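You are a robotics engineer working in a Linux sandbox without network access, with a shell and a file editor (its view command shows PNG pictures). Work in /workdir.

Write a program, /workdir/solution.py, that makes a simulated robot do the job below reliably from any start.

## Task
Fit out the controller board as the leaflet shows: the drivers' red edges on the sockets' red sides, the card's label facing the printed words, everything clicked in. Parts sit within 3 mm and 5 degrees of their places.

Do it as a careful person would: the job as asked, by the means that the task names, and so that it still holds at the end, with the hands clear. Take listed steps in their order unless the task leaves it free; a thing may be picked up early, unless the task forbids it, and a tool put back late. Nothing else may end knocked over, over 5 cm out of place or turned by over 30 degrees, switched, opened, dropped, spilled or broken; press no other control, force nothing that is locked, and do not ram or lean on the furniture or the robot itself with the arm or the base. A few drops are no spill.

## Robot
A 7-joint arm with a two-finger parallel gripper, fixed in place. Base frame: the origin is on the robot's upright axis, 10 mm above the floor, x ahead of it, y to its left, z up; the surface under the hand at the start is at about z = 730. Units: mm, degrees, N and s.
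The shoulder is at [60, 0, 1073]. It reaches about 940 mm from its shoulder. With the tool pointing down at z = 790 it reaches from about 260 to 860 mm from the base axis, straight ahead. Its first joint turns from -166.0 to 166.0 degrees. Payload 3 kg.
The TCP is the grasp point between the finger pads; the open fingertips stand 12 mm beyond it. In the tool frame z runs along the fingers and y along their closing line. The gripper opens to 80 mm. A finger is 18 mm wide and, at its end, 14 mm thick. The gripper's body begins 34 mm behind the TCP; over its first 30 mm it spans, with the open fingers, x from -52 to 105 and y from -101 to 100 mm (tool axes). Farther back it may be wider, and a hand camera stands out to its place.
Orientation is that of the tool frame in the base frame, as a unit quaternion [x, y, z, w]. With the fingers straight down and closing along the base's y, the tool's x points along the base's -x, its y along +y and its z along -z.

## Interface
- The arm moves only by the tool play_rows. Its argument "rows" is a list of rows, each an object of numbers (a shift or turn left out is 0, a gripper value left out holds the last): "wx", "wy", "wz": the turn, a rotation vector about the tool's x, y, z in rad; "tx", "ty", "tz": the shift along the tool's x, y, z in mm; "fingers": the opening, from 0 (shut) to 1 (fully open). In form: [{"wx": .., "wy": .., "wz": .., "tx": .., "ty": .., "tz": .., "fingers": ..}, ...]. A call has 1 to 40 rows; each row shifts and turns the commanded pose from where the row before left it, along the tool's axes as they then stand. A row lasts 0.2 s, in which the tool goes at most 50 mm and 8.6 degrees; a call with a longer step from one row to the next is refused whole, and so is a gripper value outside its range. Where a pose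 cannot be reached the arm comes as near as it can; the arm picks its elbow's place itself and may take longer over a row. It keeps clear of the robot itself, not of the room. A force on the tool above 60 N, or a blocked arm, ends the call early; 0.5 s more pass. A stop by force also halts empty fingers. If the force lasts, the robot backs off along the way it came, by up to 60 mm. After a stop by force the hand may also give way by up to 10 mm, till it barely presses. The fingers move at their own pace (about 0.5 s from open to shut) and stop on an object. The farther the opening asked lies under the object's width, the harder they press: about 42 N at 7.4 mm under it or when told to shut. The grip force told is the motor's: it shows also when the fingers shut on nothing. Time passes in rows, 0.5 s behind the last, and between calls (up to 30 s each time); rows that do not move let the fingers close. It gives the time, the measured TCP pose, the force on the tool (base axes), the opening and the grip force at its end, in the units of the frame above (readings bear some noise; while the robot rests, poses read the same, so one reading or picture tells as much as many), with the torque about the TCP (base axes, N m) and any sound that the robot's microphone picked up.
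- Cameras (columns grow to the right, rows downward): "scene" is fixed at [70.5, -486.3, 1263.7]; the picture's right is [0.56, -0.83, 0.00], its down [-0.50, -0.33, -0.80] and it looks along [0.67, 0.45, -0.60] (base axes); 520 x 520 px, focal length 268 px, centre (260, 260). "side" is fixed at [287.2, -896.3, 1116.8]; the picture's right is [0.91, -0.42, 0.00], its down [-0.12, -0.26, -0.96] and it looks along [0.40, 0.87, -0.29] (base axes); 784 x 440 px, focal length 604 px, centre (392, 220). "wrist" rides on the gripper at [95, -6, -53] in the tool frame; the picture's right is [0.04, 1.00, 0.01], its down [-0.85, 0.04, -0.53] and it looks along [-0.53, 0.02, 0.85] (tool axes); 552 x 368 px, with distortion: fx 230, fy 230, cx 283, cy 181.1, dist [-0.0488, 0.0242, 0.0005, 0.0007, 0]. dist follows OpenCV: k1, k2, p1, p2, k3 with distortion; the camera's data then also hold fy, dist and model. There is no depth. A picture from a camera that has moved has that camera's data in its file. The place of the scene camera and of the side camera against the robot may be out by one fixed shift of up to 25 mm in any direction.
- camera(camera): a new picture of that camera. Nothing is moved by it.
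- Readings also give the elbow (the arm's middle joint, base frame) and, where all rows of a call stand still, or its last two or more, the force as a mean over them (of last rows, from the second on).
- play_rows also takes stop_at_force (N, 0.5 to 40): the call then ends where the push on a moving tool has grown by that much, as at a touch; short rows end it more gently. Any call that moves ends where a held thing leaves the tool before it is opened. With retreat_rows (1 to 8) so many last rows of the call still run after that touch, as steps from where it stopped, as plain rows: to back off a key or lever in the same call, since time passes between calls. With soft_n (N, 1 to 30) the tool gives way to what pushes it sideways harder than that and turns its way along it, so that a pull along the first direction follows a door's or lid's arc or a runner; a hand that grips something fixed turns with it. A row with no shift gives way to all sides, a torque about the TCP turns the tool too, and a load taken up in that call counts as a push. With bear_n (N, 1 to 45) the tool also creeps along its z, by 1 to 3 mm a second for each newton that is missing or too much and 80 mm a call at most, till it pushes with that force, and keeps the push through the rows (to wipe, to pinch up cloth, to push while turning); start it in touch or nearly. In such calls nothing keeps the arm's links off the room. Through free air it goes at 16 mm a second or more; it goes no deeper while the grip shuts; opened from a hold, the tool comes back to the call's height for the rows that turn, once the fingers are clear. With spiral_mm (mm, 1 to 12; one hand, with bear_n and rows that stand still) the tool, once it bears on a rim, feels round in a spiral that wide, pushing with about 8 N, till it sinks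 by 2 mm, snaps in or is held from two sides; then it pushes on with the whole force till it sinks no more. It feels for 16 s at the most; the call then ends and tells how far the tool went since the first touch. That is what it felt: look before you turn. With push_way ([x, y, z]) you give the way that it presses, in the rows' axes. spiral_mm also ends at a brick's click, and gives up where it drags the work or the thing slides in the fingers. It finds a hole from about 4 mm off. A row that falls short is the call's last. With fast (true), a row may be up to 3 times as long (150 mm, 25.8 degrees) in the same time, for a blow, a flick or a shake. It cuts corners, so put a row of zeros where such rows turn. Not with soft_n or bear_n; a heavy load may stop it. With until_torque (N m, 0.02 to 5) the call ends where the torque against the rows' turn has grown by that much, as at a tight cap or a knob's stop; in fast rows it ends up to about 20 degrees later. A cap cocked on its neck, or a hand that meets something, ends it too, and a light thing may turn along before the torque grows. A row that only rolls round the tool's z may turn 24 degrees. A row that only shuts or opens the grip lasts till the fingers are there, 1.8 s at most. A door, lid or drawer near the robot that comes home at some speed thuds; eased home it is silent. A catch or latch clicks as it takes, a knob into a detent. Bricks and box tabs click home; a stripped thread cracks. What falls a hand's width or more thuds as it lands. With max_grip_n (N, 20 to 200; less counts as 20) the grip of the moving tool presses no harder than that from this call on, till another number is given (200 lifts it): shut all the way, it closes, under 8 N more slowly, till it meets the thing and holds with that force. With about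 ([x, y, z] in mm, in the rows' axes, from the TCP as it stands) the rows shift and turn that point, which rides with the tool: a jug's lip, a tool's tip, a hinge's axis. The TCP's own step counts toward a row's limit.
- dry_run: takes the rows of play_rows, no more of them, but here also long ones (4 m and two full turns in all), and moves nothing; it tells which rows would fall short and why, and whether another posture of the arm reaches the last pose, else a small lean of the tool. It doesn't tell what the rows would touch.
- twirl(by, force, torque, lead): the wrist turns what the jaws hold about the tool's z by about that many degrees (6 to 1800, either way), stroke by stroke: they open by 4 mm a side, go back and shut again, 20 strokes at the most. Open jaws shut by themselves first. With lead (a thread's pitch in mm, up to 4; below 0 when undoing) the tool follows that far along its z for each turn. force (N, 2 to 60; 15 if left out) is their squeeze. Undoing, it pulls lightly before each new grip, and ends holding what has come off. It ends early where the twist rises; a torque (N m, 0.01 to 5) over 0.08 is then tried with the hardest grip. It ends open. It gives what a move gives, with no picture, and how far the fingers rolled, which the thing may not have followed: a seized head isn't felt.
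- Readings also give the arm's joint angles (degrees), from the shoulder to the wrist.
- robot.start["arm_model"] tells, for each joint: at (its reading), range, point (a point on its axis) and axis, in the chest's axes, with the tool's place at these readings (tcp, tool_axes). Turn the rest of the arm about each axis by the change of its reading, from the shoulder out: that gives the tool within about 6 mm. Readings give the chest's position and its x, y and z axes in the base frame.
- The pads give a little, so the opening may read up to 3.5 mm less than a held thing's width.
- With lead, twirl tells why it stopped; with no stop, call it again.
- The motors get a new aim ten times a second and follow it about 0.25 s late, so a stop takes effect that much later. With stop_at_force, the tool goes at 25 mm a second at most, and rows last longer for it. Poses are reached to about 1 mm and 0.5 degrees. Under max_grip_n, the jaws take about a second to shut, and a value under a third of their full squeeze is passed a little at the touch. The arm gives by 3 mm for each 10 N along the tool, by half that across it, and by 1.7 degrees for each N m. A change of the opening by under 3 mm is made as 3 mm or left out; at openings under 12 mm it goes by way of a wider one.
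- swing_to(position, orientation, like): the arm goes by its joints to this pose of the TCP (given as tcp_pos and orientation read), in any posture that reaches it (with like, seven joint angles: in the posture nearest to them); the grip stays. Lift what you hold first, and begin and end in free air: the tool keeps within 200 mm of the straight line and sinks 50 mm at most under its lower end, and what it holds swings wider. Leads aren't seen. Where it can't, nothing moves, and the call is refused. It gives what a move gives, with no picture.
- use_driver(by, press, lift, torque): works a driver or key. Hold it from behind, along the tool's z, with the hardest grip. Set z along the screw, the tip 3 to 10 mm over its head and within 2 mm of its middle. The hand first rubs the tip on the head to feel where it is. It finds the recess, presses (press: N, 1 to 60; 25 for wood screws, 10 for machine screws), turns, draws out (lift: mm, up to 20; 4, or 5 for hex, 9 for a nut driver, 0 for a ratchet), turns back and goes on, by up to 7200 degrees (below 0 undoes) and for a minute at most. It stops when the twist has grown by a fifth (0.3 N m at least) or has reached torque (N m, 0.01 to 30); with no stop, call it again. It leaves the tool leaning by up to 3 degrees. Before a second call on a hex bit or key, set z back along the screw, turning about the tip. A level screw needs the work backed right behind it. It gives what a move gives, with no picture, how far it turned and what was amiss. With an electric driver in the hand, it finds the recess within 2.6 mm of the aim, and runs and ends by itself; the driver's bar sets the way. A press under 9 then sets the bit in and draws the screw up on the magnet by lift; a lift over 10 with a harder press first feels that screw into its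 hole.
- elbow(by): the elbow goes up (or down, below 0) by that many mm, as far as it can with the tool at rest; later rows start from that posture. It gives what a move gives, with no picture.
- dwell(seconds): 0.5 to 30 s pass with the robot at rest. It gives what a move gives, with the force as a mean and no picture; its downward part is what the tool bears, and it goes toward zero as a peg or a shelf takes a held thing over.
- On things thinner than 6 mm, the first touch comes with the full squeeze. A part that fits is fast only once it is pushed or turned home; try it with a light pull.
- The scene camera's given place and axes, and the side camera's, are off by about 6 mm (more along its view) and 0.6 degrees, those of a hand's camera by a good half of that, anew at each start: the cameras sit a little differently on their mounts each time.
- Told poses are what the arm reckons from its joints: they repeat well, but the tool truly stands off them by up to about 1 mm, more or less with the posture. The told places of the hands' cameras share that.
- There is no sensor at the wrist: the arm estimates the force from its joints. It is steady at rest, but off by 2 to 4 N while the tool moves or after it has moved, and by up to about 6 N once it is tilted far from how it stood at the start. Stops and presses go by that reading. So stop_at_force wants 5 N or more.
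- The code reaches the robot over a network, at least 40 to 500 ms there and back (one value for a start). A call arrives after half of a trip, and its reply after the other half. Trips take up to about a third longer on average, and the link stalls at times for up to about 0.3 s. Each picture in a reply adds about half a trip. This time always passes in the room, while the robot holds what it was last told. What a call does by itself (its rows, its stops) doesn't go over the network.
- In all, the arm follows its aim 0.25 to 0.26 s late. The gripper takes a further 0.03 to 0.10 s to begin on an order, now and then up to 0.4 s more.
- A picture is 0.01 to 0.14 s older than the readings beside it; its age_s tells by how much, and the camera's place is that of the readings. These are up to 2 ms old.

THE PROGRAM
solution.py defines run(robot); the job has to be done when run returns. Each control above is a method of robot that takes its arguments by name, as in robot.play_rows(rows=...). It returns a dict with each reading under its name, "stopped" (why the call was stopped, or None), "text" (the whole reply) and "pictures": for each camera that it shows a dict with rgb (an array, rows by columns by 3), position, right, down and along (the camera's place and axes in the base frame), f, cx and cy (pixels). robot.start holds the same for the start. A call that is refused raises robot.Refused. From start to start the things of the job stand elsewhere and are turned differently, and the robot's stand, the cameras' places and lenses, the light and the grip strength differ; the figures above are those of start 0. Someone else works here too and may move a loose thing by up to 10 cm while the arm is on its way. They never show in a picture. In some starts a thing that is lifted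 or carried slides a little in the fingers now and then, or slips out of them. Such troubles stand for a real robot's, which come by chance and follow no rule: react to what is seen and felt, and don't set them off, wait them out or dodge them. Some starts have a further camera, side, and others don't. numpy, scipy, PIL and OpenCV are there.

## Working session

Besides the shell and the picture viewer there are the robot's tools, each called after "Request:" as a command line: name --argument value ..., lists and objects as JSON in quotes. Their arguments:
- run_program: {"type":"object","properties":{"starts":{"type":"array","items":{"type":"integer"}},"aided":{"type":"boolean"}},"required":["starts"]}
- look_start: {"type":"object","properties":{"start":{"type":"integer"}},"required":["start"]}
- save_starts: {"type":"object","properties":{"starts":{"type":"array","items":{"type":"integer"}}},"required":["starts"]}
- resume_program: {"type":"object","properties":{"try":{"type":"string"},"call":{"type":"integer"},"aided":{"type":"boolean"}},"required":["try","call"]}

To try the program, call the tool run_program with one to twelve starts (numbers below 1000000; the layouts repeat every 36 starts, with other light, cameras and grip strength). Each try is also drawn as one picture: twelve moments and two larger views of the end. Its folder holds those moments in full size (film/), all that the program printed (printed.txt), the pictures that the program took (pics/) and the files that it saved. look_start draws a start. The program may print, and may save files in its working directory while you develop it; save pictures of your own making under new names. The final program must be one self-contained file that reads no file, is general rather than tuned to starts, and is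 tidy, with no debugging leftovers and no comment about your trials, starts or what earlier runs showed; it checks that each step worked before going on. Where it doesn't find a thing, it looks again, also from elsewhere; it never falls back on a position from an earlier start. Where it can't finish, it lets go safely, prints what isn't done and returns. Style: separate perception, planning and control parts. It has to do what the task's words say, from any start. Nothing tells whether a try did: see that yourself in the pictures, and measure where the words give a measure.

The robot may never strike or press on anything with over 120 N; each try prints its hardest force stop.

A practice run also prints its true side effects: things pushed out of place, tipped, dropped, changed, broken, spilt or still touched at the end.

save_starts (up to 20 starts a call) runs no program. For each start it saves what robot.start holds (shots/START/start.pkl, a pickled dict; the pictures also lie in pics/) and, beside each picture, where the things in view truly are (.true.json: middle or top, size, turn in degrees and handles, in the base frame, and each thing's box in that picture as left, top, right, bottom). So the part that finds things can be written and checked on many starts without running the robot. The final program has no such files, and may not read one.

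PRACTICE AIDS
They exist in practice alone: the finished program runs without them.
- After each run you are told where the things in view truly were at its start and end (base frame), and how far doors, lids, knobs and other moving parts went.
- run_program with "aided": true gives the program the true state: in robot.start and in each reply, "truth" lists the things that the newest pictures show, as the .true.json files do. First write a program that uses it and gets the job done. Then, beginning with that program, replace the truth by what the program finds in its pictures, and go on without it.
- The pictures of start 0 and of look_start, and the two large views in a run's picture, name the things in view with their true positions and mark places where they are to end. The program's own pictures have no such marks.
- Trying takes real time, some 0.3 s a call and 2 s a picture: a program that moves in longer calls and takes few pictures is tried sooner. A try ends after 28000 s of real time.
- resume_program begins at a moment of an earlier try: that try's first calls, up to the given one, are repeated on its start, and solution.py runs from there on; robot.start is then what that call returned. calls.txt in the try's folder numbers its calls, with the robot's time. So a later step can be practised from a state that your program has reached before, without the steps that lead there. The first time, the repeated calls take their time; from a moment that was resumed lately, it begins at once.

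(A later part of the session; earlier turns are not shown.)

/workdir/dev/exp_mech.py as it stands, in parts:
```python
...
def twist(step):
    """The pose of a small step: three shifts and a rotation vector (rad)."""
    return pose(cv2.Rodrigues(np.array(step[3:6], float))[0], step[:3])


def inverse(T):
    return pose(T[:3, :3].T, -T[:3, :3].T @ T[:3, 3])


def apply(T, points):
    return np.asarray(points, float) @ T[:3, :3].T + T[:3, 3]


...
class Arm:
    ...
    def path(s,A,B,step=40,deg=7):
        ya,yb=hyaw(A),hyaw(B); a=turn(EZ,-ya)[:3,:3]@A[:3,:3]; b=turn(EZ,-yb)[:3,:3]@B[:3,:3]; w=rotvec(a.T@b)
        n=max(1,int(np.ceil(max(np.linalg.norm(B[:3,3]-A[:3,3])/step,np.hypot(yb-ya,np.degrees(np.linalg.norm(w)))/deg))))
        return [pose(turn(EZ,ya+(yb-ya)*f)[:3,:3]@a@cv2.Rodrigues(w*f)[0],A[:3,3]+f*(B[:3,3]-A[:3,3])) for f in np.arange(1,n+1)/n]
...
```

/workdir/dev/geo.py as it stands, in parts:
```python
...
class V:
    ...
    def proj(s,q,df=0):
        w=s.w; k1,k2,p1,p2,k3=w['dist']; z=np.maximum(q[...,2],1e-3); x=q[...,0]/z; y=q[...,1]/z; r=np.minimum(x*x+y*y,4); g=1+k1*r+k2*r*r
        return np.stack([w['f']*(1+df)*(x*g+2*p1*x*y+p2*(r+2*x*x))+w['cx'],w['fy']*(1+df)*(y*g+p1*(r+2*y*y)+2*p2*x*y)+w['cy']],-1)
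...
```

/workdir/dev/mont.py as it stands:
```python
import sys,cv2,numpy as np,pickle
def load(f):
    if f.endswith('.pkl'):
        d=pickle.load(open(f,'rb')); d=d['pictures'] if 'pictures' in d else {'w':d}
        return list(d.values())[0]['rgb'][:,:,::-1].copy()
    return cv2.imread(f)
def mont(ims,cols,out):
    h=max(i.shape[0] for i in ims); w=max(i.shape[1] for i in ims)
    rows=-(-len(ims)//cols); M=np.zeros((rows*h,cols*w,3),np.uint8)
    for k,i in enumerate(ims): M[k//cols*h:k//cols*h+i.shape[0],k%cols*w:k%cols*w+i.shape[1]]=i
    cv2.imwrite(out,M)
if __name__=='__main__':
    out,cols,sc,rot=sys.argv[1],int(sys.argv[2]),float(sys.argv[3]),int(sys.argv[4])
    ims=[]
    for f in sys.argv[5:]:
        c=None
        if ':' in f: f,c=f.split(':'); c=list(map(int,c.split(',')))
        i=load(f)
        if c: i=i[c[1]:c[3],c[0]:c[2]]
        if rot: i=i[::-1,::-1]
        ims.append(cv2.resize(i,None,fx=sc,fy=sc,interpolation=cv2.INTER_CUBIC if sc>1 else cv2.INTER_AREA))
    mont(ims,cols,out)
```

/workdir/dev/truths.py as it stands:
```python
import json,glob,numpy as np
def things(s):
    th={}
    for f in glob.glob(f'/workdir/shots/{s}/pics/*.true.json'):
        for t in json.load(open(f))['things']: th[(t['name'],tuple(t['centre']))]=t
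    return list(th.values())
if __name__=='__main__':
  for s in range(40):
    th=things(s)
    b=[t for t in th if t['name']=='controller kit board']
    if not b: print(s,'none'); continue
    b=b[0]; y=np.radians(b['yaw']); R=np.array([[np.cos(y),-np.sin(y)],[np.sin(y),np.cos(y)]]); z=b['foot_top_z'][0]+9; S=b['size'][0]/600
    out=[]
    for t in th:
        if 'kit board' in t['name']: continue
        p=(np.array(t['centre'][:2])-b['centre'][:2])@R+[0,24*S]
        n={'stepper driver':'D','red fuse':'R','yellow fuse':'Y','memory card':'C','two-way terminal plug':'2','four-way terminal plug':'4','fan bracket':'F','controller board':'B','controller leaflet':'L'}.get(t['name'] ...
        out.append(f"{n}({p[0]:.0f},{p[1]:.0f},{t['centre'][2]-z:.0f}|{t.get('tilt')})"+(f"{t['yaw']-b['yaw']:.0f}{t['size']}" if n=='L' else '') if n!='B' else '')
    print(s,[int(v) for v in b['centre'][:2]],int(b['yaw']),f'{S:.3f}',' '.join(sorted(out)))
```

View /tmp/a.png

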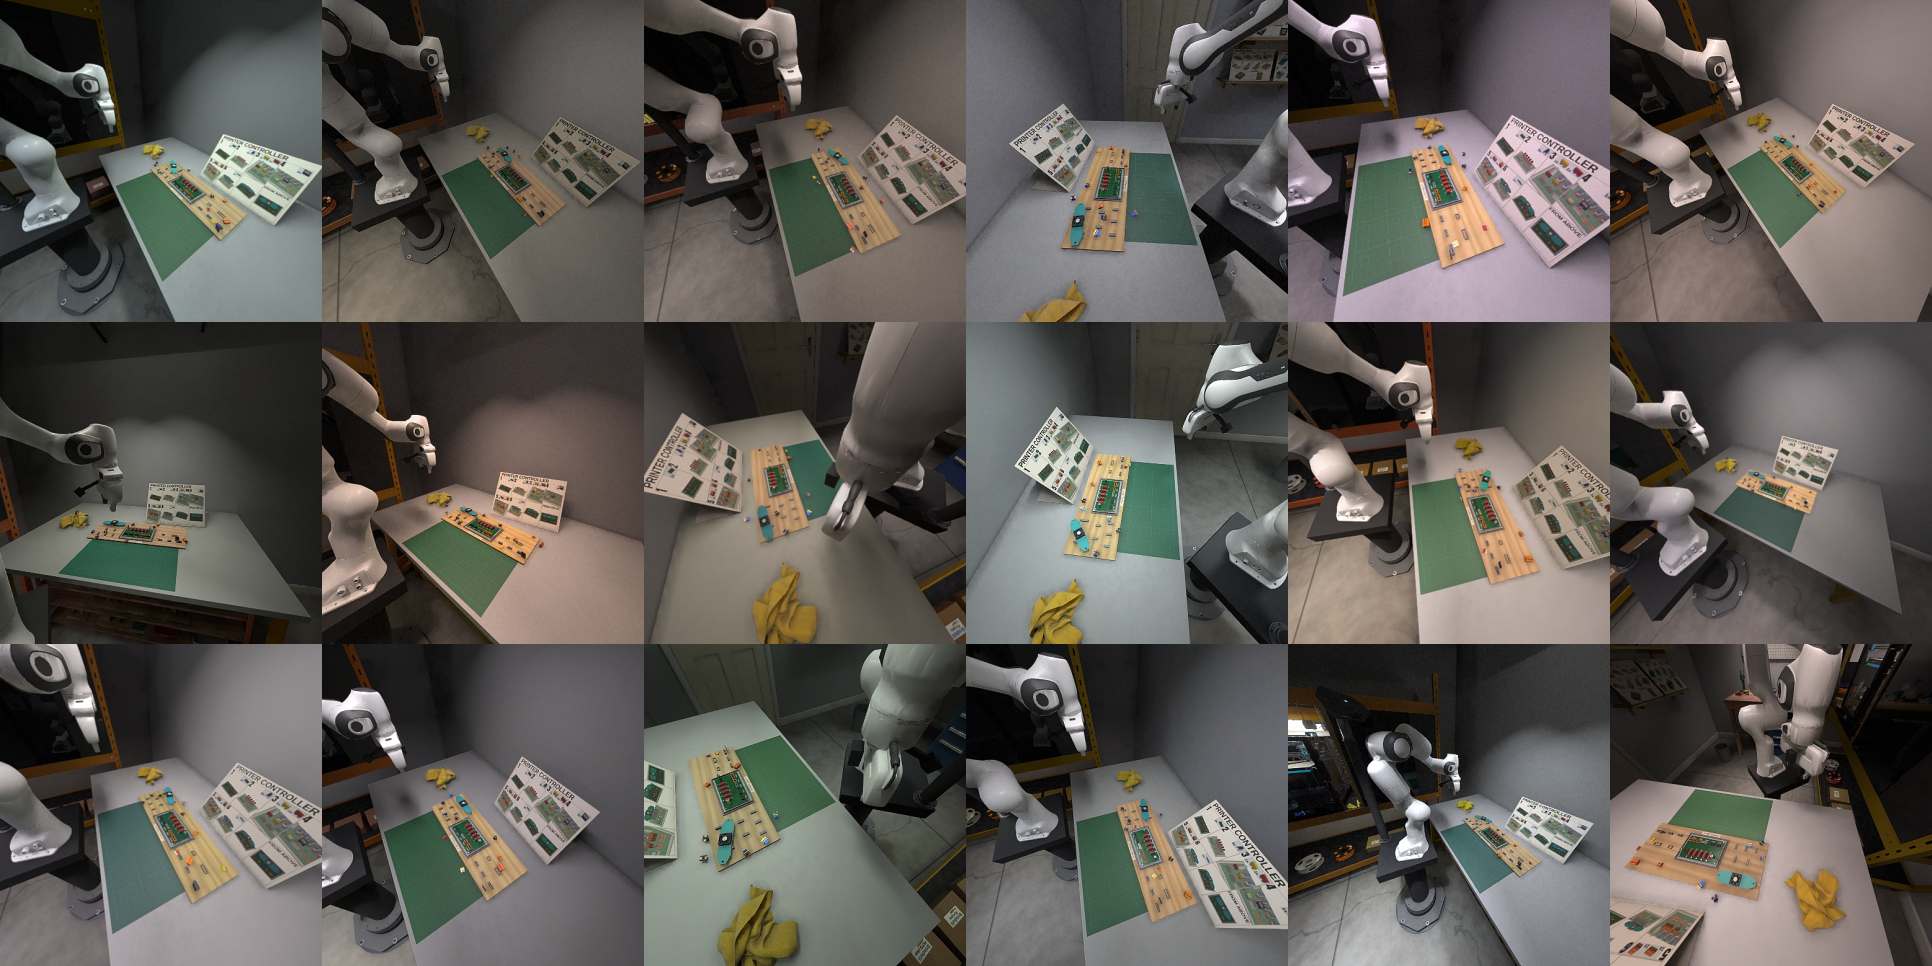

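```bash
cd /workdir && python - <<'E'
import sys; sys.path.insert(0,'dev')
from truths import *
import pickle
for s in range(40):
    th=things(s)
    if not any('kit' in t['name'] for t in th):
        print(s,len(th),[(t['name'][:18],t['centre'],t['yaw'],t['size']) for t in th if t['name'].split()[-1] not in('driver','fuse','plug','card','bracket')],[t.get('tilt') for t in th])
d=pickle.load(open('shots/1/start.pkl','rb')); print(d['arm_model']); print(d['text'])
E
```

```text
1 11 [] [104, 104, 104, 104, 104, 88, 88, 0, 90, 90, 1]Traceback (most recent call last):
  File "<stdin>", line 7, in <module>
KeyError: 'yaw'
```

```bash
cd /workdir && python - <<'E'
import sys; sys.path.insert(0,'dev')
from truths import *
import pickle
for s in range(40):
    th=things(s)
    if not any('kit' in t['name'] for t in th):
        print(s,len(th),[(t['name'][:18],t['centre'],t.get('yaw'),t['size']) for t in th if t['name'].split()[-1] not in('driver','fuse','plug','card','bracket')],[t.get('tilt') for t in th])
d=pickle.load(open('shots/1/start.pkl','rb')); print(d['arm_model']); print(d['text'])
print({k:v for k,v in json.load(open('shots/1/pics/000_scene.true.json')).items() if k!='things'})
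E
```

```text
1 11 [] [104, 104, 104, 104, 104, 88, 88, 0, 90, 90, 1]Traceback (most recent call last):
  File "<stdin>", line 7, in <module>
KeyError: 'size'
```

```bash
cd /workdir && python - <<'E'
import sys; sys.path.insert(0,'dev')
from truths import *
import pickle
for s in range(40):
    th=things(s)
    if not any('kit' in t['name'] for t in th):
        print(s,len(th),[{k:v for k,v in t.items() if k!='box'} for t in th if t['name'].split()[-1] not in('driver','fuse','plug','card','bracket')],[t.get('tilt') for t in th])
d=pickle.load(open('shots/1/start.pkl','rb')); print(d['arm_model']); print(d.get('text'))
print({k:v for k,v in json.load(open('shots/1/pics/000_scene.true.json')).items() if k!='things'})
E
```

```text
1 11 [] [104, 104, 104, 104, 104, 88, 88, 0, 90, 90, 1]
3 12 [{'name': 'yellow towel', 'centre': [665.0, 237.0, 768.0], 'corners': [[686.0, 340.0, 751.0], [564.0, 261.0, 744.0], [650.0, 114.0, 746.0], [760.0, 225.0, 748.0]], 'top_z': 828.0, 'own_corners': [[686.0, 340.0, 751.0], [593.0, 251.0, 744.0], [650.0, 114.0, 746.0], [710.0, 289.0, 759.0]], 'lies_open': 0.2}] [104, 104, 180, 104, 180, 88, 118, 0, 90, 90, 0, None]
5 11 [] [0, 180, 104, 104, 104, 88, 88, 0, 180, 90, 0]
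6 11 [] [104, 104, 104, 104, 180, 88, 88, 0, 90, 90, 0]
8 12 [{'name': 'yellow towel', 'centre': [681.0, 254.0, 764.0], 'corners': [[720.0, 351.0, 747.0], [586.0, 295.0, 740.0], [643.0, 136.0, 742.0], [772.0, 225.0, 744.0]], 'top_z': 824.0, 'own_corners': [[720.0, 351.0, 747.0], [613.0, 280.0, 740.0], [643.0, 136.0, 742.0], [734.0, 297.0, 755.0]], 'lies_open': 0.2}] [0, 104, 104, 180, 104, 88, 88, 0, 90, 108, 0, None]
11 12 [{'name': 'yellow towel', 'centre': [632.0, 279.0, 759.0], 'corners': [[655.0, 381.0, 742.0], [531.0, 303.0, 735.0], [616.0, 156.0, 737.0], [727.0, 266.0, 739.0]], 'top_z': 819.0, 'own_corners': [[655.0, 381.0, 742.0], [560.0, 293.0, 735.0], [616.0, 156.0, 737.0], [678.0, 330.0, 750.0]], 'lies_open': 0.2}] [104, 109, 104, 104, 180, 88, 88, 0, 90, 90, 0, None]
12 12 [{'name': 'controller board', 'centre': [627.0, 299.0, 777.0], 'size': [198.0, 115.0, 47.0], 'yaw': -46.0, 'tilt': 0, 'foot_top_z': [754.0, 800.0]}] [104, 104, 104, 104, 104, 88, 88, 0, 90, 90, 0, 0]
13 12 [{'name': 'yellow towel', 'centre': [612.0, 376.0, 763.0], 'corners': [[630.0, 479.0, 746.0], [510.0, 397.0, 739.0], [600.0, 253.0, 741.0], [707.0, 367.0, 743.0]], 'top_z': 823.0, 'own_corners': [[630.0, 479.0, 746.0], [540.0, 388.0, 739.0], [600.0, 253.0, 741.0], [655.0, 430.0, 754.0]], 'lies_open': 0.2}] [78, 180, 78, 104, 104, 88, 88, 0, 97, 180, 0, None]
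15 13 [{'name': 'yellow towel', 'centre': [243.0, 753.0, 772.0], 'corners': [[186.0, 841.0, 755.0], [155.0, 699.0, 748.0], [318.0, 654.0, 749.0], [319.0, 811.0, 751.0]], 'top_z': 831.0, 'own_corners': [[186.0, 841.0, 755.0], [182.0, 712.0, 748.0], [318.0, 654.0, 749.0], [239.0, 821.0, 762.0]], 'lies_open': 0.2}, {'name': 'controller board', 'centre': [568.0, 374.0, 777.0], 'size': [189.0, 109.0, 44.0], 'yaw': -40.0, 'tilt': 0, 'foot_top_z': [755.0, 800.0]}] [104, 104, 104, 104, 104, 88, 88, 0, 180, 90, 0, None, 0]
18 11 [] [104, 104, 104, 104, 104, 88, 88, 0, 90, 90, 6]
19 12 [{'name': 'yellow towel', 'centre': [687.0, 350.0, 770.0], 'corners': [[712.0, 451.0, 753.0], [587.0, 377.0, 746.0], [667.0, 227.0, 747.0], [781.0, 335.0, 749.0]], 'top_z': 829.0, 'own_corners': [[712.0, 451.0, 753.0], [615.0, 366.0, 746.0], [667.0, 227.0, 747.0], [733.0, 400.0, 760.0]], 'lies_open': 0.2}] [104, 104, 180, 71, 104, 88, 87, 0, 90, 90, 0, None]
20 12 [{'name': 'yellow towel', 'centre': [620.0, 339.0, 763.0], 'corners': [[639.0, 442.0, 746.0], [519.0, 360.0, 739.0], [608.0, 216.0, 740.0], [715.0, 329.0, 742.0]], 'top_z': 822.0, 'own_corners': [[639.0, 442.0, 746.0], [548.0, 351.0, 739.0], [608.0, 216.0, 740.0], [664.0, 392.0, 753.0]], 'lies_open': 0.2}] [104, 104, 104, 104, 104, 88, 88, 0, 90, 90, 0, None]
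22 11 [] [104, 104, 104, 180, 104, 88, 88, 0, 90, 90, 0]
23 12 [{'name': 'yellow towel', 'centre': [705.0, 263.0, 759.0], 'corners': [[741.0, 361.0, 743.0], [609.0, 300.0, 735.0], [673.0, 143.0, 737.0], [797.0, 238.0, 739.0]], 'top_z': 819.0, 'own_corners': [[741.0, 361.0, 743.0], [636.0, 286.0, 735.0], [673.0, 143.0, 737.0], [757.0, 308.0, 750.0]], 'lies_open': 0.2}] [104, 0, 104, 104, 104, 88, 88, 0, 90, 90, 0, None]
28 11 [] [104, 104, 104, 180, 180, 88, 88, 0, 90, 90, 0]
29 12 [{'name': 'yellow towel', 'centre': [666.0, 150.0, 759.0], 'corners': [[703.0, 247.0, 742.0], [570.0, 189.0, 735.0], [631.0, 31.0, 737.0], [757.0, 122.0, 739.0]], 'top_z': 818.0, 'own_corners': [[703.0, 247.0, 742.0], [597.0, 174.0, 735.0], [631.0, 31.0, 737.0], [718.0, 193.0, 749.0]], 'lies_open': 0.2}] [104, 104, 104, 180, 104, 88, 88, 0, 90, 90, 0, None]
36 12 [{'name': 'yellow towel', 'centre': [650.0, 383.0, 755.0], 'corners': [[671.0, 486.0, 739.0], [549.0, 406.0, 731.0], [636.0, 260.0, 733.0], [745.0, 372.0, 735.0]], 'top_z': 815.0, 'own_corners': [[671.0, 486.0, 739.0], [578.0, 396.0, 731.0], [636.0, 260.0, 733.0], [695.0, 435.0, 746.0]], 'lies_open': 0.2}] [104, 104, 104, 104, 104, 88, 88, 0, 90, 90, 6, None]
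38 11 [] [104, 104, 104, 104, 104, 88, 88, 0, 90, 90, 0]
39 11 [] [104, 104, 180, 104, 180, 88, 88, 0, 90, 90, 0]
{'at': [26.01, -34.31, -4.57, 153.73, -2.98, 60.52, 23.72], 'range': [[-164.0, 164.0], [-99.0, 99.0], [-164.0, 164.0], [6.0, 174.0], [-164.0, 164.0], [-33.0, 179.0], [-209.0, 119.0]], 'point': [[60.0, 0.0, 0.0], [60.0, 0.0, 0.0], [-100.1, -78.1, 261.0], [-36.2, -54.2, 307.4], [308.8, 92.5, 190.2], [308.8, 92.5, 190.2], [389.4, 127.8, 83.2]], 'axis': [[0.0, 0.0, 1.0], [-0.4385, 0.8987, 0.0], [-0.5066, -0.2472, 0.826], [-0.378, 0.9247, 0.0449], [0.7972, 0.3497, -0.492], [-0.4019, 0.9157, -0.0004], [0.0002, -0.0003, -1.0]], 'slides': [False, False, False, False, False, False, False], 'tcp': [389.4, 127.8, -16.8], 'tool_axes': [[-1.0, 0.0004, -0.0002], [0.0004, 1.0, -0.0003], [0.0002, -0.0003, -1.0]]}
t: 0.0
tcp_pos: [389.4, 127.6, 1056.2]
orientation: [0.0, 1.0, 0.0, 0.0]
wrist_force: [0.0, 0.0, 0.0]
wrist_torque: [0.0, 0.0, 0.0]
width: 80.0
gripper_force: 0.0
joint angles: [26.0, -34.3, -4.6, 153.7, -3.0, 60.5, 23.7]
elbow: [-35.9, -54.1, 1379.8]
chest position: [-0.0, 0.1, 1072.9]
chest axes: [[1.0, -0.0001, 0.0], [0.0001, 1.0, 0.0], [0.0, 0.0, 1.0]]
{'time_s': 0.0}
```

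```bash
cd /workdir && cat dev/fit_board.py dev/fit_parts.py dev/fit_parts2.py; python - <<'E'
import pickle
p=pickle.load(open('/workdir/dev/board.pkl','rb')); p=p if isinstance(p,dict) else p[0]
print({k:round(float(v),2) for k,v in p.items() if not(k[0]=='v' and '_' in k)})
import sys; sys.path.insert(0,'dev')
from truths import *
for s in range(40):
    th={t['name']:t for t in things(s)}
    if 'controller kit board' in th: print(s,round(th['controller kit board']['size'][0]/600,3),round(th['fan bracket']['size'][0]/164,3),th['memory card']['size'][2]/32,end=' | ')
E
```

```text
from geo import *
R='../runs/007_start0/'
views=[V(R+f'b{i}.pkl') for i in range(10)]+[V(R+n+'.pkl') for n in 'l0 r0 p0 d0 d2 d1 p1'.split()]+[V('../runs/004_start0/'+n+'.pkl') for n in 'left right board0 board1'.split()]
par=dict(x=620,y=-116,z=739,yaw=-84,s=0.994,df=0,**{f'm{j}':0. for j in range(6)},
 pcbw=180,pcbd=100,pz=9.6,sy=23,sw=20.3,sd=24.6,sz=18,slx=6.35,slw=2.2,sld=20.6,pitch=24,
 fy=-29,f1=-68.5,f2=-36.5,fw=24,fd=10,fz=18.5,fsw=15,fsd=2,cx=0,cw=30.5,cd=8.4,cz=19.5,csw=26,csd=4,
 bx=32.5,bw=19,bd=12.6,bz=18.5,wall=2,px=66,pw=34,postx=73,posty=23,postz=39,pinz=47,pinr=2.3,
 c1x=-18,c1y=-6,c1=13.5,c2x=22,c2=7,chz=11,kw=600,kd=220,ky=23.5,kz=-9,nw=217,nd=131,nz=5,
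 r1x=-202,r1y=-40,rp=49.5,r2x=-197,r2y=14,rq=60,rw=9,rd=23,rz=7,lx=-202,lp=100,ly=85,lw=8,ld=40,lz=10,
 h1=151,h2=206,h3=263,hy=-42,hw=23,hd=9,hz=7,hsw=15.5,hsd=2.2,gw=32,gd=9,gz=9,gsw=26,gsd=3.5,j1=162,j2=231,jy=17,jw=20.5,jW=35.5,jd=14,jz=4,jwall=2.5)
def model(p):
    g=type('o',(),p); B=[];L=[]
    def solid(b): B.append(b); L.extend(box_lines(b))
    L+=rim((g.pcbw,g.pcbd),g.pz); B.append(box((g.pcbw,g.pcbd),(0,g.pz)))
    for i in range(-2,3):
        x=i*g.pitch; solid(box((g.sw,g.sd),(g.pz,g.sz),x,g.sy)); L.append((np.array([x,g.sy-g.sd/2,g.sz]),np.array([x,g.sy+g.sd/2,g.sz])))
        for s in(-1,1): L+=rim((g.slw,g.sld),g.sz,x+s*g.slx,g.sy)
    for x in(g.f1,g.f2): solid(box((g.fw,g.fd),(g.pz,g.fz),x,g.fy)); L+=rim((g.fsw,g.fsd),g.fz,x,g.fy)
    solid(box((g.cw,g.cd),(g.pz,g.cz),g.cx,g.fy)); L+=rim((g.csw,g.csd),g.cz,g.cx,g.fy)
    for x,w in((g.bx,g.bw),(g.px,g.pw)): solid(box((w,g.bd),(g.pz,g.bz),x,g.fy)); L+=rim((w-2*g.wall,g.bd-2*g.wall),g.bz,x,g.fy)
    for s in(-1,1):
        B.append(box((11,11),(g.pz,g.postz),s*g.postx,g.posty)); L+=circle(g.pinr,g.pinz,s*g.postx,g.posty)
        B.append(box((2,116),(0,14),s*99))
    L+=rim((g.c1,g.c1),g.chz,g.c1x,g.c1y)+rim((g.c2,g.c2),g.chz,g.c2x,g.c1y)
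    solid(box((g.kw,g.kd),(g.kz,0),0,g.ky)); solid(box((g.nw,g.nd),(0,g.nz)))
    for i in(-1,0,1): solid(box((g.rw,g.rd),(0,g.rz),g.r1x+i*g.rp,g.r1y))
    for i in(-.5,.5): solid(box((g.rw,g.rd),(0,g.rz),g.r2x+i*g.rq,g.r2y)); solid(box((g.lw,g.ld),(0,g.lz),g.lx+i*g.lp,g.ly))
    for x in(g.h1,g.h2): solid(box((g.hw,g.hd),(0,g.hz),x,g.hy)); L+=rim((g.hsw,g.hsd),g.hz,x,g.hy)
    solid(box((g.gw,g.gd),(0,g.gz),g.h3,g.hy)); L+=rim((g.gsw,g.gsd),g.gz,g.h3,g.hy)
    for x,w in((g.j1,g.jw),(g.j2,g.jW)): solid(box((w,g.jd),(0,g.jz),x,g.jy)); L+=rim((w-2*g.jwall,g.jd-2*g.jwall),g.jz,x,g.jy)
    return [(a*g.s,b*g.s) for a,b in L],[b*g.s for b in B],shift(g.x,g.y,g.z)@turn(EZ,g.yaw)
if __name__=='__main__':
  base=['x','y','z','yaw']+[f'm{j}' for j in range(6)]
  par,uv=fit(model,par,base,views,Rs=(8,6,5,4,3),pv=None,step=2.5)
  dims=[k for k in par if k not in base and k[0]!='v' and k not in('pitch','df')]
  par,uv=fit(model,par,base+dims,views,Rs=(5,4,3,3,2),pv=None,step=2.5)
  par,uv=fit(model,par,base+dims+['df'],views,Rs=(3,2,2,1.5,1.5),step=2.5)
  pickle.dump(par,open('board.pkl','wb'))
  print(np.array([[par[f'v{i}_{j}'] for j in range(6)] for i in range(len(views))]))
  k=[0,7,9,12]; draw([views[i] for i in k],[uv[i] for i in k],'/tmp/a.png',2,950)
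from geo import *
import fit_board as fb, sys, os
R='../runs/007_start0/'
bp=pickle.load(open('board.pkl','rb'))
names='d0 d1 d2 d3 d4 d5 l0 b0 b8 b9 b4 b5 b6 p0 p1 p2 p3 r0 n1 b1 b3'.split()
if not os.path.exists('views.pkl'):
    views={n:V(R+n+'.pkl') for n in names}; views['left']=V('../runs/004_start0/left.pkl'); views['right']=V('../runs/004_start0/right.pkl')
    p={k:v for k,v in bp.items() if k[0]!='v'}; p.update(jd=14.4,jwall=2.5)
    p,_=fit(fb.model,p,['jd','jwall','jw','jW','jy'],list(views.values()),Rs=(3,2,2,1.5),step=2.5)
    for i,v in enumerate(views.values()):
        v.told=v.told@twist([p[f'm{j}']*(1 if j<3 else .01) for j in range(6)])@twist([p[f'v{i}_{j}']*(1 if j<3 else .01) for j in range(6)])
    pickle.dump(views,open('views.pkl','wb'))
views=pickle.load(open('views.pkl','rb'))
S=0.994
def run(shape,dims,T0,vs,out,fixed=(),Rs=(8,6,5,4,3)):
    def model(p):
        g=type('o',(),p); B,L=shape(g)
        return [(a*S,b*S) for a,b in L],[b*S for b in B],T0@twist([p[f'o{j}']*(1 if j<3 else .1) for j in range(6)])
    p=dict(dims,df=0,**{f'{c}{j}':0. for j in range(6) for c in 'mo'}); o=[f'o{j}' for j in range(6)]; vs=[views[n] for n in vs.split()]
    p,uv=fit(model,p,o,vs,Rs=Rs,pv=None,step=0.8,verbose=False)
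    p,uv=fit(model,p,o+[k for k in dims if k not in fixed],vs,Rs=(6,5,4,3,3,2,2,1.5),pv=(0.05,0.0002),step=0.8)
    T=model(p)[2]; print(T, 'tilt',angle(T[:3,2],EZ))
    draw(vs,uv,out,4,440)
def solids(*B): return list(B),[l for b in B for l in box_lines(b)]
def face(lines,y): return [(np.array([a[0],y,a[1]]),np.array([b[0],y,b[1]])) for a,b in lines]
def driver(g):
    B,L=solids(box((g.pw,g.pd),(0,g.pt)),box((g.hw,g.hd),(g.pt,g.hz)),box((g.rw,g.rd),(-g.rt,0),-6.35),box((g.rw,g.rd),(-g.rt,0),6.35))
    return B,L
run(driver,dict(pw=15.2,pd=20.3,pt=1.6,hw=9,hd=14,hz=12.5,rw=2.5,rd=20.3,rt=2.5),shift(533,21,747.5)@turn(EZ,-44)@turn(EY,104)@turn(EZ,180)@shift(0,0,-2),'d0 d1 l0 left b0 d2','/tmp/a1.png')
def plug(g):
    B,L=solids(box((g.w,g.d),(0,g.h)),box((g.nw,g.nd),(-g.nh,0),0,g.ny))
    for i in range(4): L+=face(rim((g.hw,g.hh),0,(i-1.5)*g.pitch,g.hz),-g.d/2-0.1)
    return B,L
run(plug,dict(w=30,d=13,h=14,nw=28,nd=7,nh=8,ny=0,hw=4,hh=4.5,pitch=7.5,hz=5),shift(552,-268,746)@turn(EZ,-116)@turn(EX,90)@turn(EZ,180)@shift(0,0,-3),'p0 p1 p2 p3 r0','/tmp/a2.png')
def fuse(g):
    return solids(box((g.w,g.d),(0,g.h)),*[box((g.bw,g.bd),(-g.bh,0),s*g.bx) for s in(-1,1)])
run(fuse,dict(w=19,d=5,h=12.3,bw=5.2,bd=0.8,bh=6.5,bx=4.65),shift(576,-366,742.3)@turn(EZ,138)@turn(EX,88)@shift(0,0,-3),'p0 p1 r0 right p3','/tmp/a3.png',('bd',))
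from geo import *
import fit_board as fb, sys, os
R='../runs/007_start0/'
bp=pickle.load(open('board.pkl','rb'))
names='d0 d1 d2 d3 d4 d5 l0 b0 b8 b9 b4 b5 b6 p0 p1 p2 p3 r0 n1 b1 b3'.split()
if not os.path.exists('views.pkl'):
    views={n:V(R+n+'.pkl') for n in names}; views['left']=V('../runs/004_start0/left.pkl'); views['right']=V('../runs/004_start0/right.pkl')
    p={k:v for k,v in bp.items() if k[0]!='v'}; p.update(jd=14.4,jwall=2.5)
    p,_=fit(fb.model,p,['jd','jwall','jw','jW','jy'],list(views.values()),Rs=(3,2,2,1.5),step=2.5)
    for i,v in enumerate(views.values()):
        v.told=v.told@twist([p[f'm{j}']*(1 if j<3 else .01) for j in range(6)])@twist([p[f'v{i}_{j}']*(1 if j<3 else .01) for j in range(6)])
    pickle.dump(views,open('views.pkl','wb'))
views=pickle.load(open('views.pkl','rb'))
S=0.994
def run(shape,dims,T0,vs,out,fixed=(),Rs=(8,6,5,4,3)):
    def model(p):
        g=type('o',(),p); B,L=shape(g)
        return [(a*S,b*S) for a,b in L],[b*S for b in B],T0@twist([p[f'o{j}']*(1 if j<3 else .1) for j in range(6)])
    p=dict(dims,df=0,**{f'{c}{j}':0. for j in range(6) for c in 'mo'}); o=[f'o{j}' for j in range(6)]; vs=[views[n] for n in vs.split()]
    p,uv=fit(model,p,o,vs,Rs=Rs,pv=None,step=0.8,verbose=False)
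    p,uv=fit(model,p,o+[k for k in dims if k not in fixed],vs,Rs=(6,5,4,3,3,2,2,1.5),pv=(0.05,0.0002),step=0.8)
    T=model(p)[2]; print(T, 'tilt',angle(T[:3,2],EZ))
    draw(vs,uv,out,4,440)
def solids(*B): return list(B),[l for b in B for l in box_lines(b)]
def face(lines,y): return [(np.array([a[0],y,a[1]]),np.array([b[0],y,b[1]])) for a,b in lines]

def fan(g):
    B,L=solids(box((g.fw,g.fw),(0,g.fh)))
    o=[(g.l/2,g.e/2),(g.m/2,g.w/2),(-g.m/2,g.w/2),(-g.l/2,g.e/2),(-g.l/2,-g.e/2),(-g.m/2,-g.w/2),(g.m/2,-g.w/2),(g.l/2,-g.e/2)]
    L+=loop([(x,y,0) for x,y in o])+loop([(x,y,-g.t) for x,y in o])
    for f in np.linspace(0,1,12): B.append(box((g.m+f*(g.l-g.m),g.w+f*(g.e-g.w)),(-g.t,0)))
    for s in(-1,1): L+=circle(g.r,0,s*g.hx)
    L+=circle(g.hub,g.hubz,sides=24)
    return B,L
run(fan,dict(fw=40,fh=10,l=164,e=20,m=110,w=44,t=4,r=3.4,hx=74,hub=9,hubz=10),shift(689,107,751)@turn(EZ,129)@turn(EX,-4)@turn(EY,2),'l0 left d0 d1 d4 b1 d2','/tmp/a1.png',Rs=(12,10,8,8,6,5,4,3))
def card(g):
    B,L=solids(box((g.w,g.d),(0,g.h)))
    L+=face(rim((g.lw,g.lh),0,0,g.lz),-g.d/2-0.1)
    return B,L
run(card,dict(w=24,d=2.1,h=32,lw=19,lh=18,lz=21),shift(618,-364,739.7)@turn(EZ,-97),'p1 p3 n1 r0 right p0','/tmp/a2.png')
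def fuse(g):
    return solids(box((g.w,g.d),(0,g.h)),box((g.cw,g.cd),(g.h,g.ch)),*[box((g.bw,g.bd),(-g.bh,0),s*g.bx) for s in(-1,1)])
run(fuse,dict(w=17.7,d=4.3,h=10,ch=12.3,cw=19.1,cd=5.1,bw=5.2,bd=0.8,bh=6.5,bx=4.65),shift(576,-366,742.3)@turn(EZ,138)@turn(EX,88)@shift(0,0,-3),'p0 p1 r0 p3 right','/tmp/a3.png',('bd',))
{'x': 620.32, 'y': -115.92, 'z': 739.71, 'yaw': -84.36, 's': 0.99, 'df': -0.0, 'm0': -2.07, 'm1': 2.14, 'm2': 0.62, 'm3': 0.4, 'm4': 0.23, 'm5': 0.18, 'pcbw': 179.6, 'pcbd': 99.68, 'pz': 9.26, 'sy': 24.07, 'sw': 19.79, 'sd': 24.15, 'sz': 17.89, 'slx': 6.36, 'slw': 2.74, 'sld': 20.65, 'pitch': 24.0, 'fy': -27.99, 'f1': -68.01, 'f2': -36.07, 'fw': 24.11, 'fd': 11.07, 'fz': 18.38, 'fsw': 16.14, 'fsd': 2.23, 'cx': -0.08, 'cw': 30.24, 'cd': 8.26, 'cz': 22.54, 'csw': 26.13, 'csd': 4.24, 'bx': 31.94, 'bw': 19.17, 'bd': 12.29, 'bz': 18.4, 'wall': 2.53, 'px': 65.92, 'pw': 34.21, 'postx': 73.97, 'posty': 24.02, 'postz': 39.0, 'pinz': 45.76, 'pinr': 2.96, 'c1x': -17.9, 'c1y': -5.74, 'c1': 13.74, 'c2x': 21.92, 'c2': 7.49, 'chz': 10.98, 'kw': 597.62, 'kd': 218.59, 'ky': 23.77, 'kz': -8.45, 'nw': 213.96, 'nd': 129.97, 'nz': 4.85, 'r1x': -199.88, 'r1y': -40.93, 'rp': 49.98, 'r2x': -194.93, 'r2y': 14.0, 'rq': 60.0, 'rw': 9.43, 'rd': 23.7, 'rz': 7.58, 'lx': -199.67, 'lp': 99.31, 'ly': 83.95, 'lw': 7.83, 'ld': 39.63, 'lz': 9.59, 'h1': 149.87, 'h2': 204.8, 'h3': 261.78, 'hy': -40.98, 'hw': 24.03, 'hd': 9.99, 'hz': 7.84, 'hsw': 16.79, 'hsd': 2.24, 'gw': 31.97, 'gd': 10.01, 'gz': 9.74, 'gsw': 26.21, 'gsd': 3.08, 'j1': 159.98, 'j2': 229.86, 'jy': 17.15, 'jw': 21.28, 'jW': 36.4, 'jd': 10.35, 'jz': 4.76, 'jwall': -0.04}
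0 0.993 0.994 1.0 | 2 0.95 0.951 0.9375 | 4 0.955 0.957 0.96875 | 7 0.955 0.957 0.96875 | 9 0.973 0.976 0.96875 | 10 0.977 0.976 0.96875 | 14 0.925 0.927 0.9375 | 16 0.952 0.951 0.9375 | 17 0.97 0.97 0.96875 | 21 0.942 0.939 0.9375 | 24 0.998 1.0 1.0 | 25 0.972 0.97 0.96875 | 26 0.997 0.994 1.0 | 27 0.977 0.976 0.96875 | 30 0.962 0.963 0.96875 | 31 0.96 0.963 0.96875 | 32 0.935 0.933 0.9375 | 33 0.938 0.939 0.9375 | 34 0.927 0.927 0.9375 | 35 0.925 0.927 0.9375 | 37 0.962 0.963 0.96875 | 
```

```bash
cd /workdir && python dev/mont.py /tmp/a.png 2 1.7 1 runs/007_start0/{b0,b3,b6}.pkl runs/004_start0/leaf0.pkl
```

```text
(no output)
```

View /tmp/a.png

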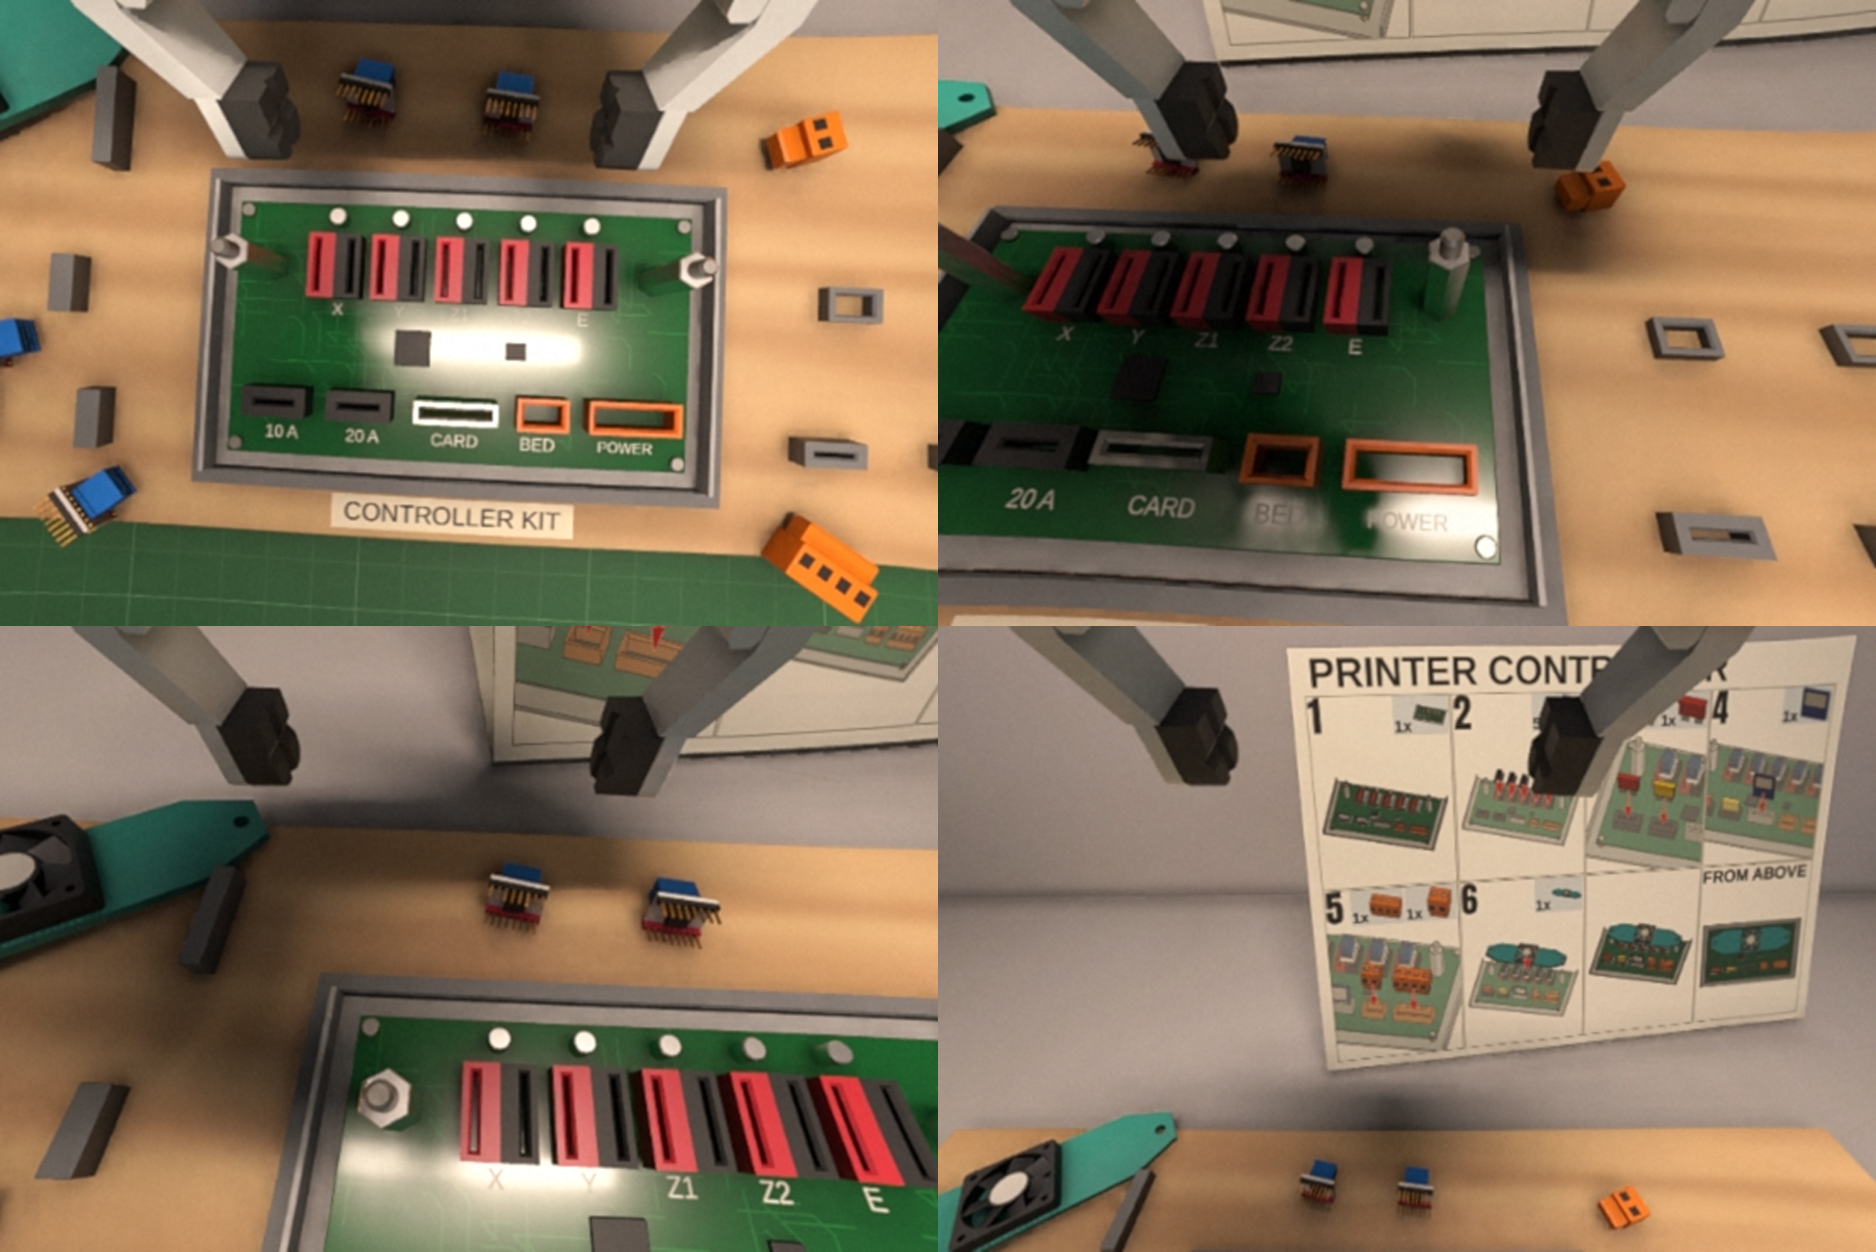

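```bash
cd /workdir/dev && cat > t1.py <<'E'
from geo import *
from mont import mont
M=twist([-2.07,2.14,.62,.004,.0023,.0018]); ims=[]
for f,x in(('013_start0/fuse0',8),('014_start0/plug4',8),('014_start0/plug2b',15),('011_start0/driver2b',7.6)):
    v=V('../runs/'+f+'.pkl'); k=8
    Y,Z=np.meshgrid(np.arange(-60,60,1/k),np.arange(-40,30,1/k)); P=np.stack([Y*0+x,Y,Z],-1)
    uv=v.proj(apply(inverse(v.told@M)@v.tool,P)).astype(np.float32)
    im=cv2.remap(v.rgb[:,:,::-1],uv[...,0],uv[...,1],cv2.INTER_CUBIC); im=((im/255.)**.6*255).astype(np.uint8)
    for y in range(-60,60,10): im[::4,(y+60)*k]=255; cv2.putText(im,str(y),((y+60)*k,550),0,.5,(255,255,255))
    for z in range(-40,30,10): im[(z+40)*k,::4]=255; cv2.putText(im,str(z),(0,(z+40)*k+14),0,.5,(255,255,255))
    ims.append(im)
mont(ims,2,'/tmp/a.png'); print({k:v for k,v in v.w.items() if k!='rgb'})
E
python t1.py
```

```text
{'position': array([ 659. , -207.2,  831.2]), 'right': array([-0.99, -0.14, -0.01]), 'down': array([-0.13,  0.84,  0.53]), 'along': array([-0.07,  0.52, -0.85]), 'f': 230.0, 'cx': 283.0, 'cy': 181.1, 'fy': 230.0, 'dist': array([-0.05,  0.02,  0.  ,  0.  ,  0.  ]), 'model': 'radial', 'age_s': 0.026}
```

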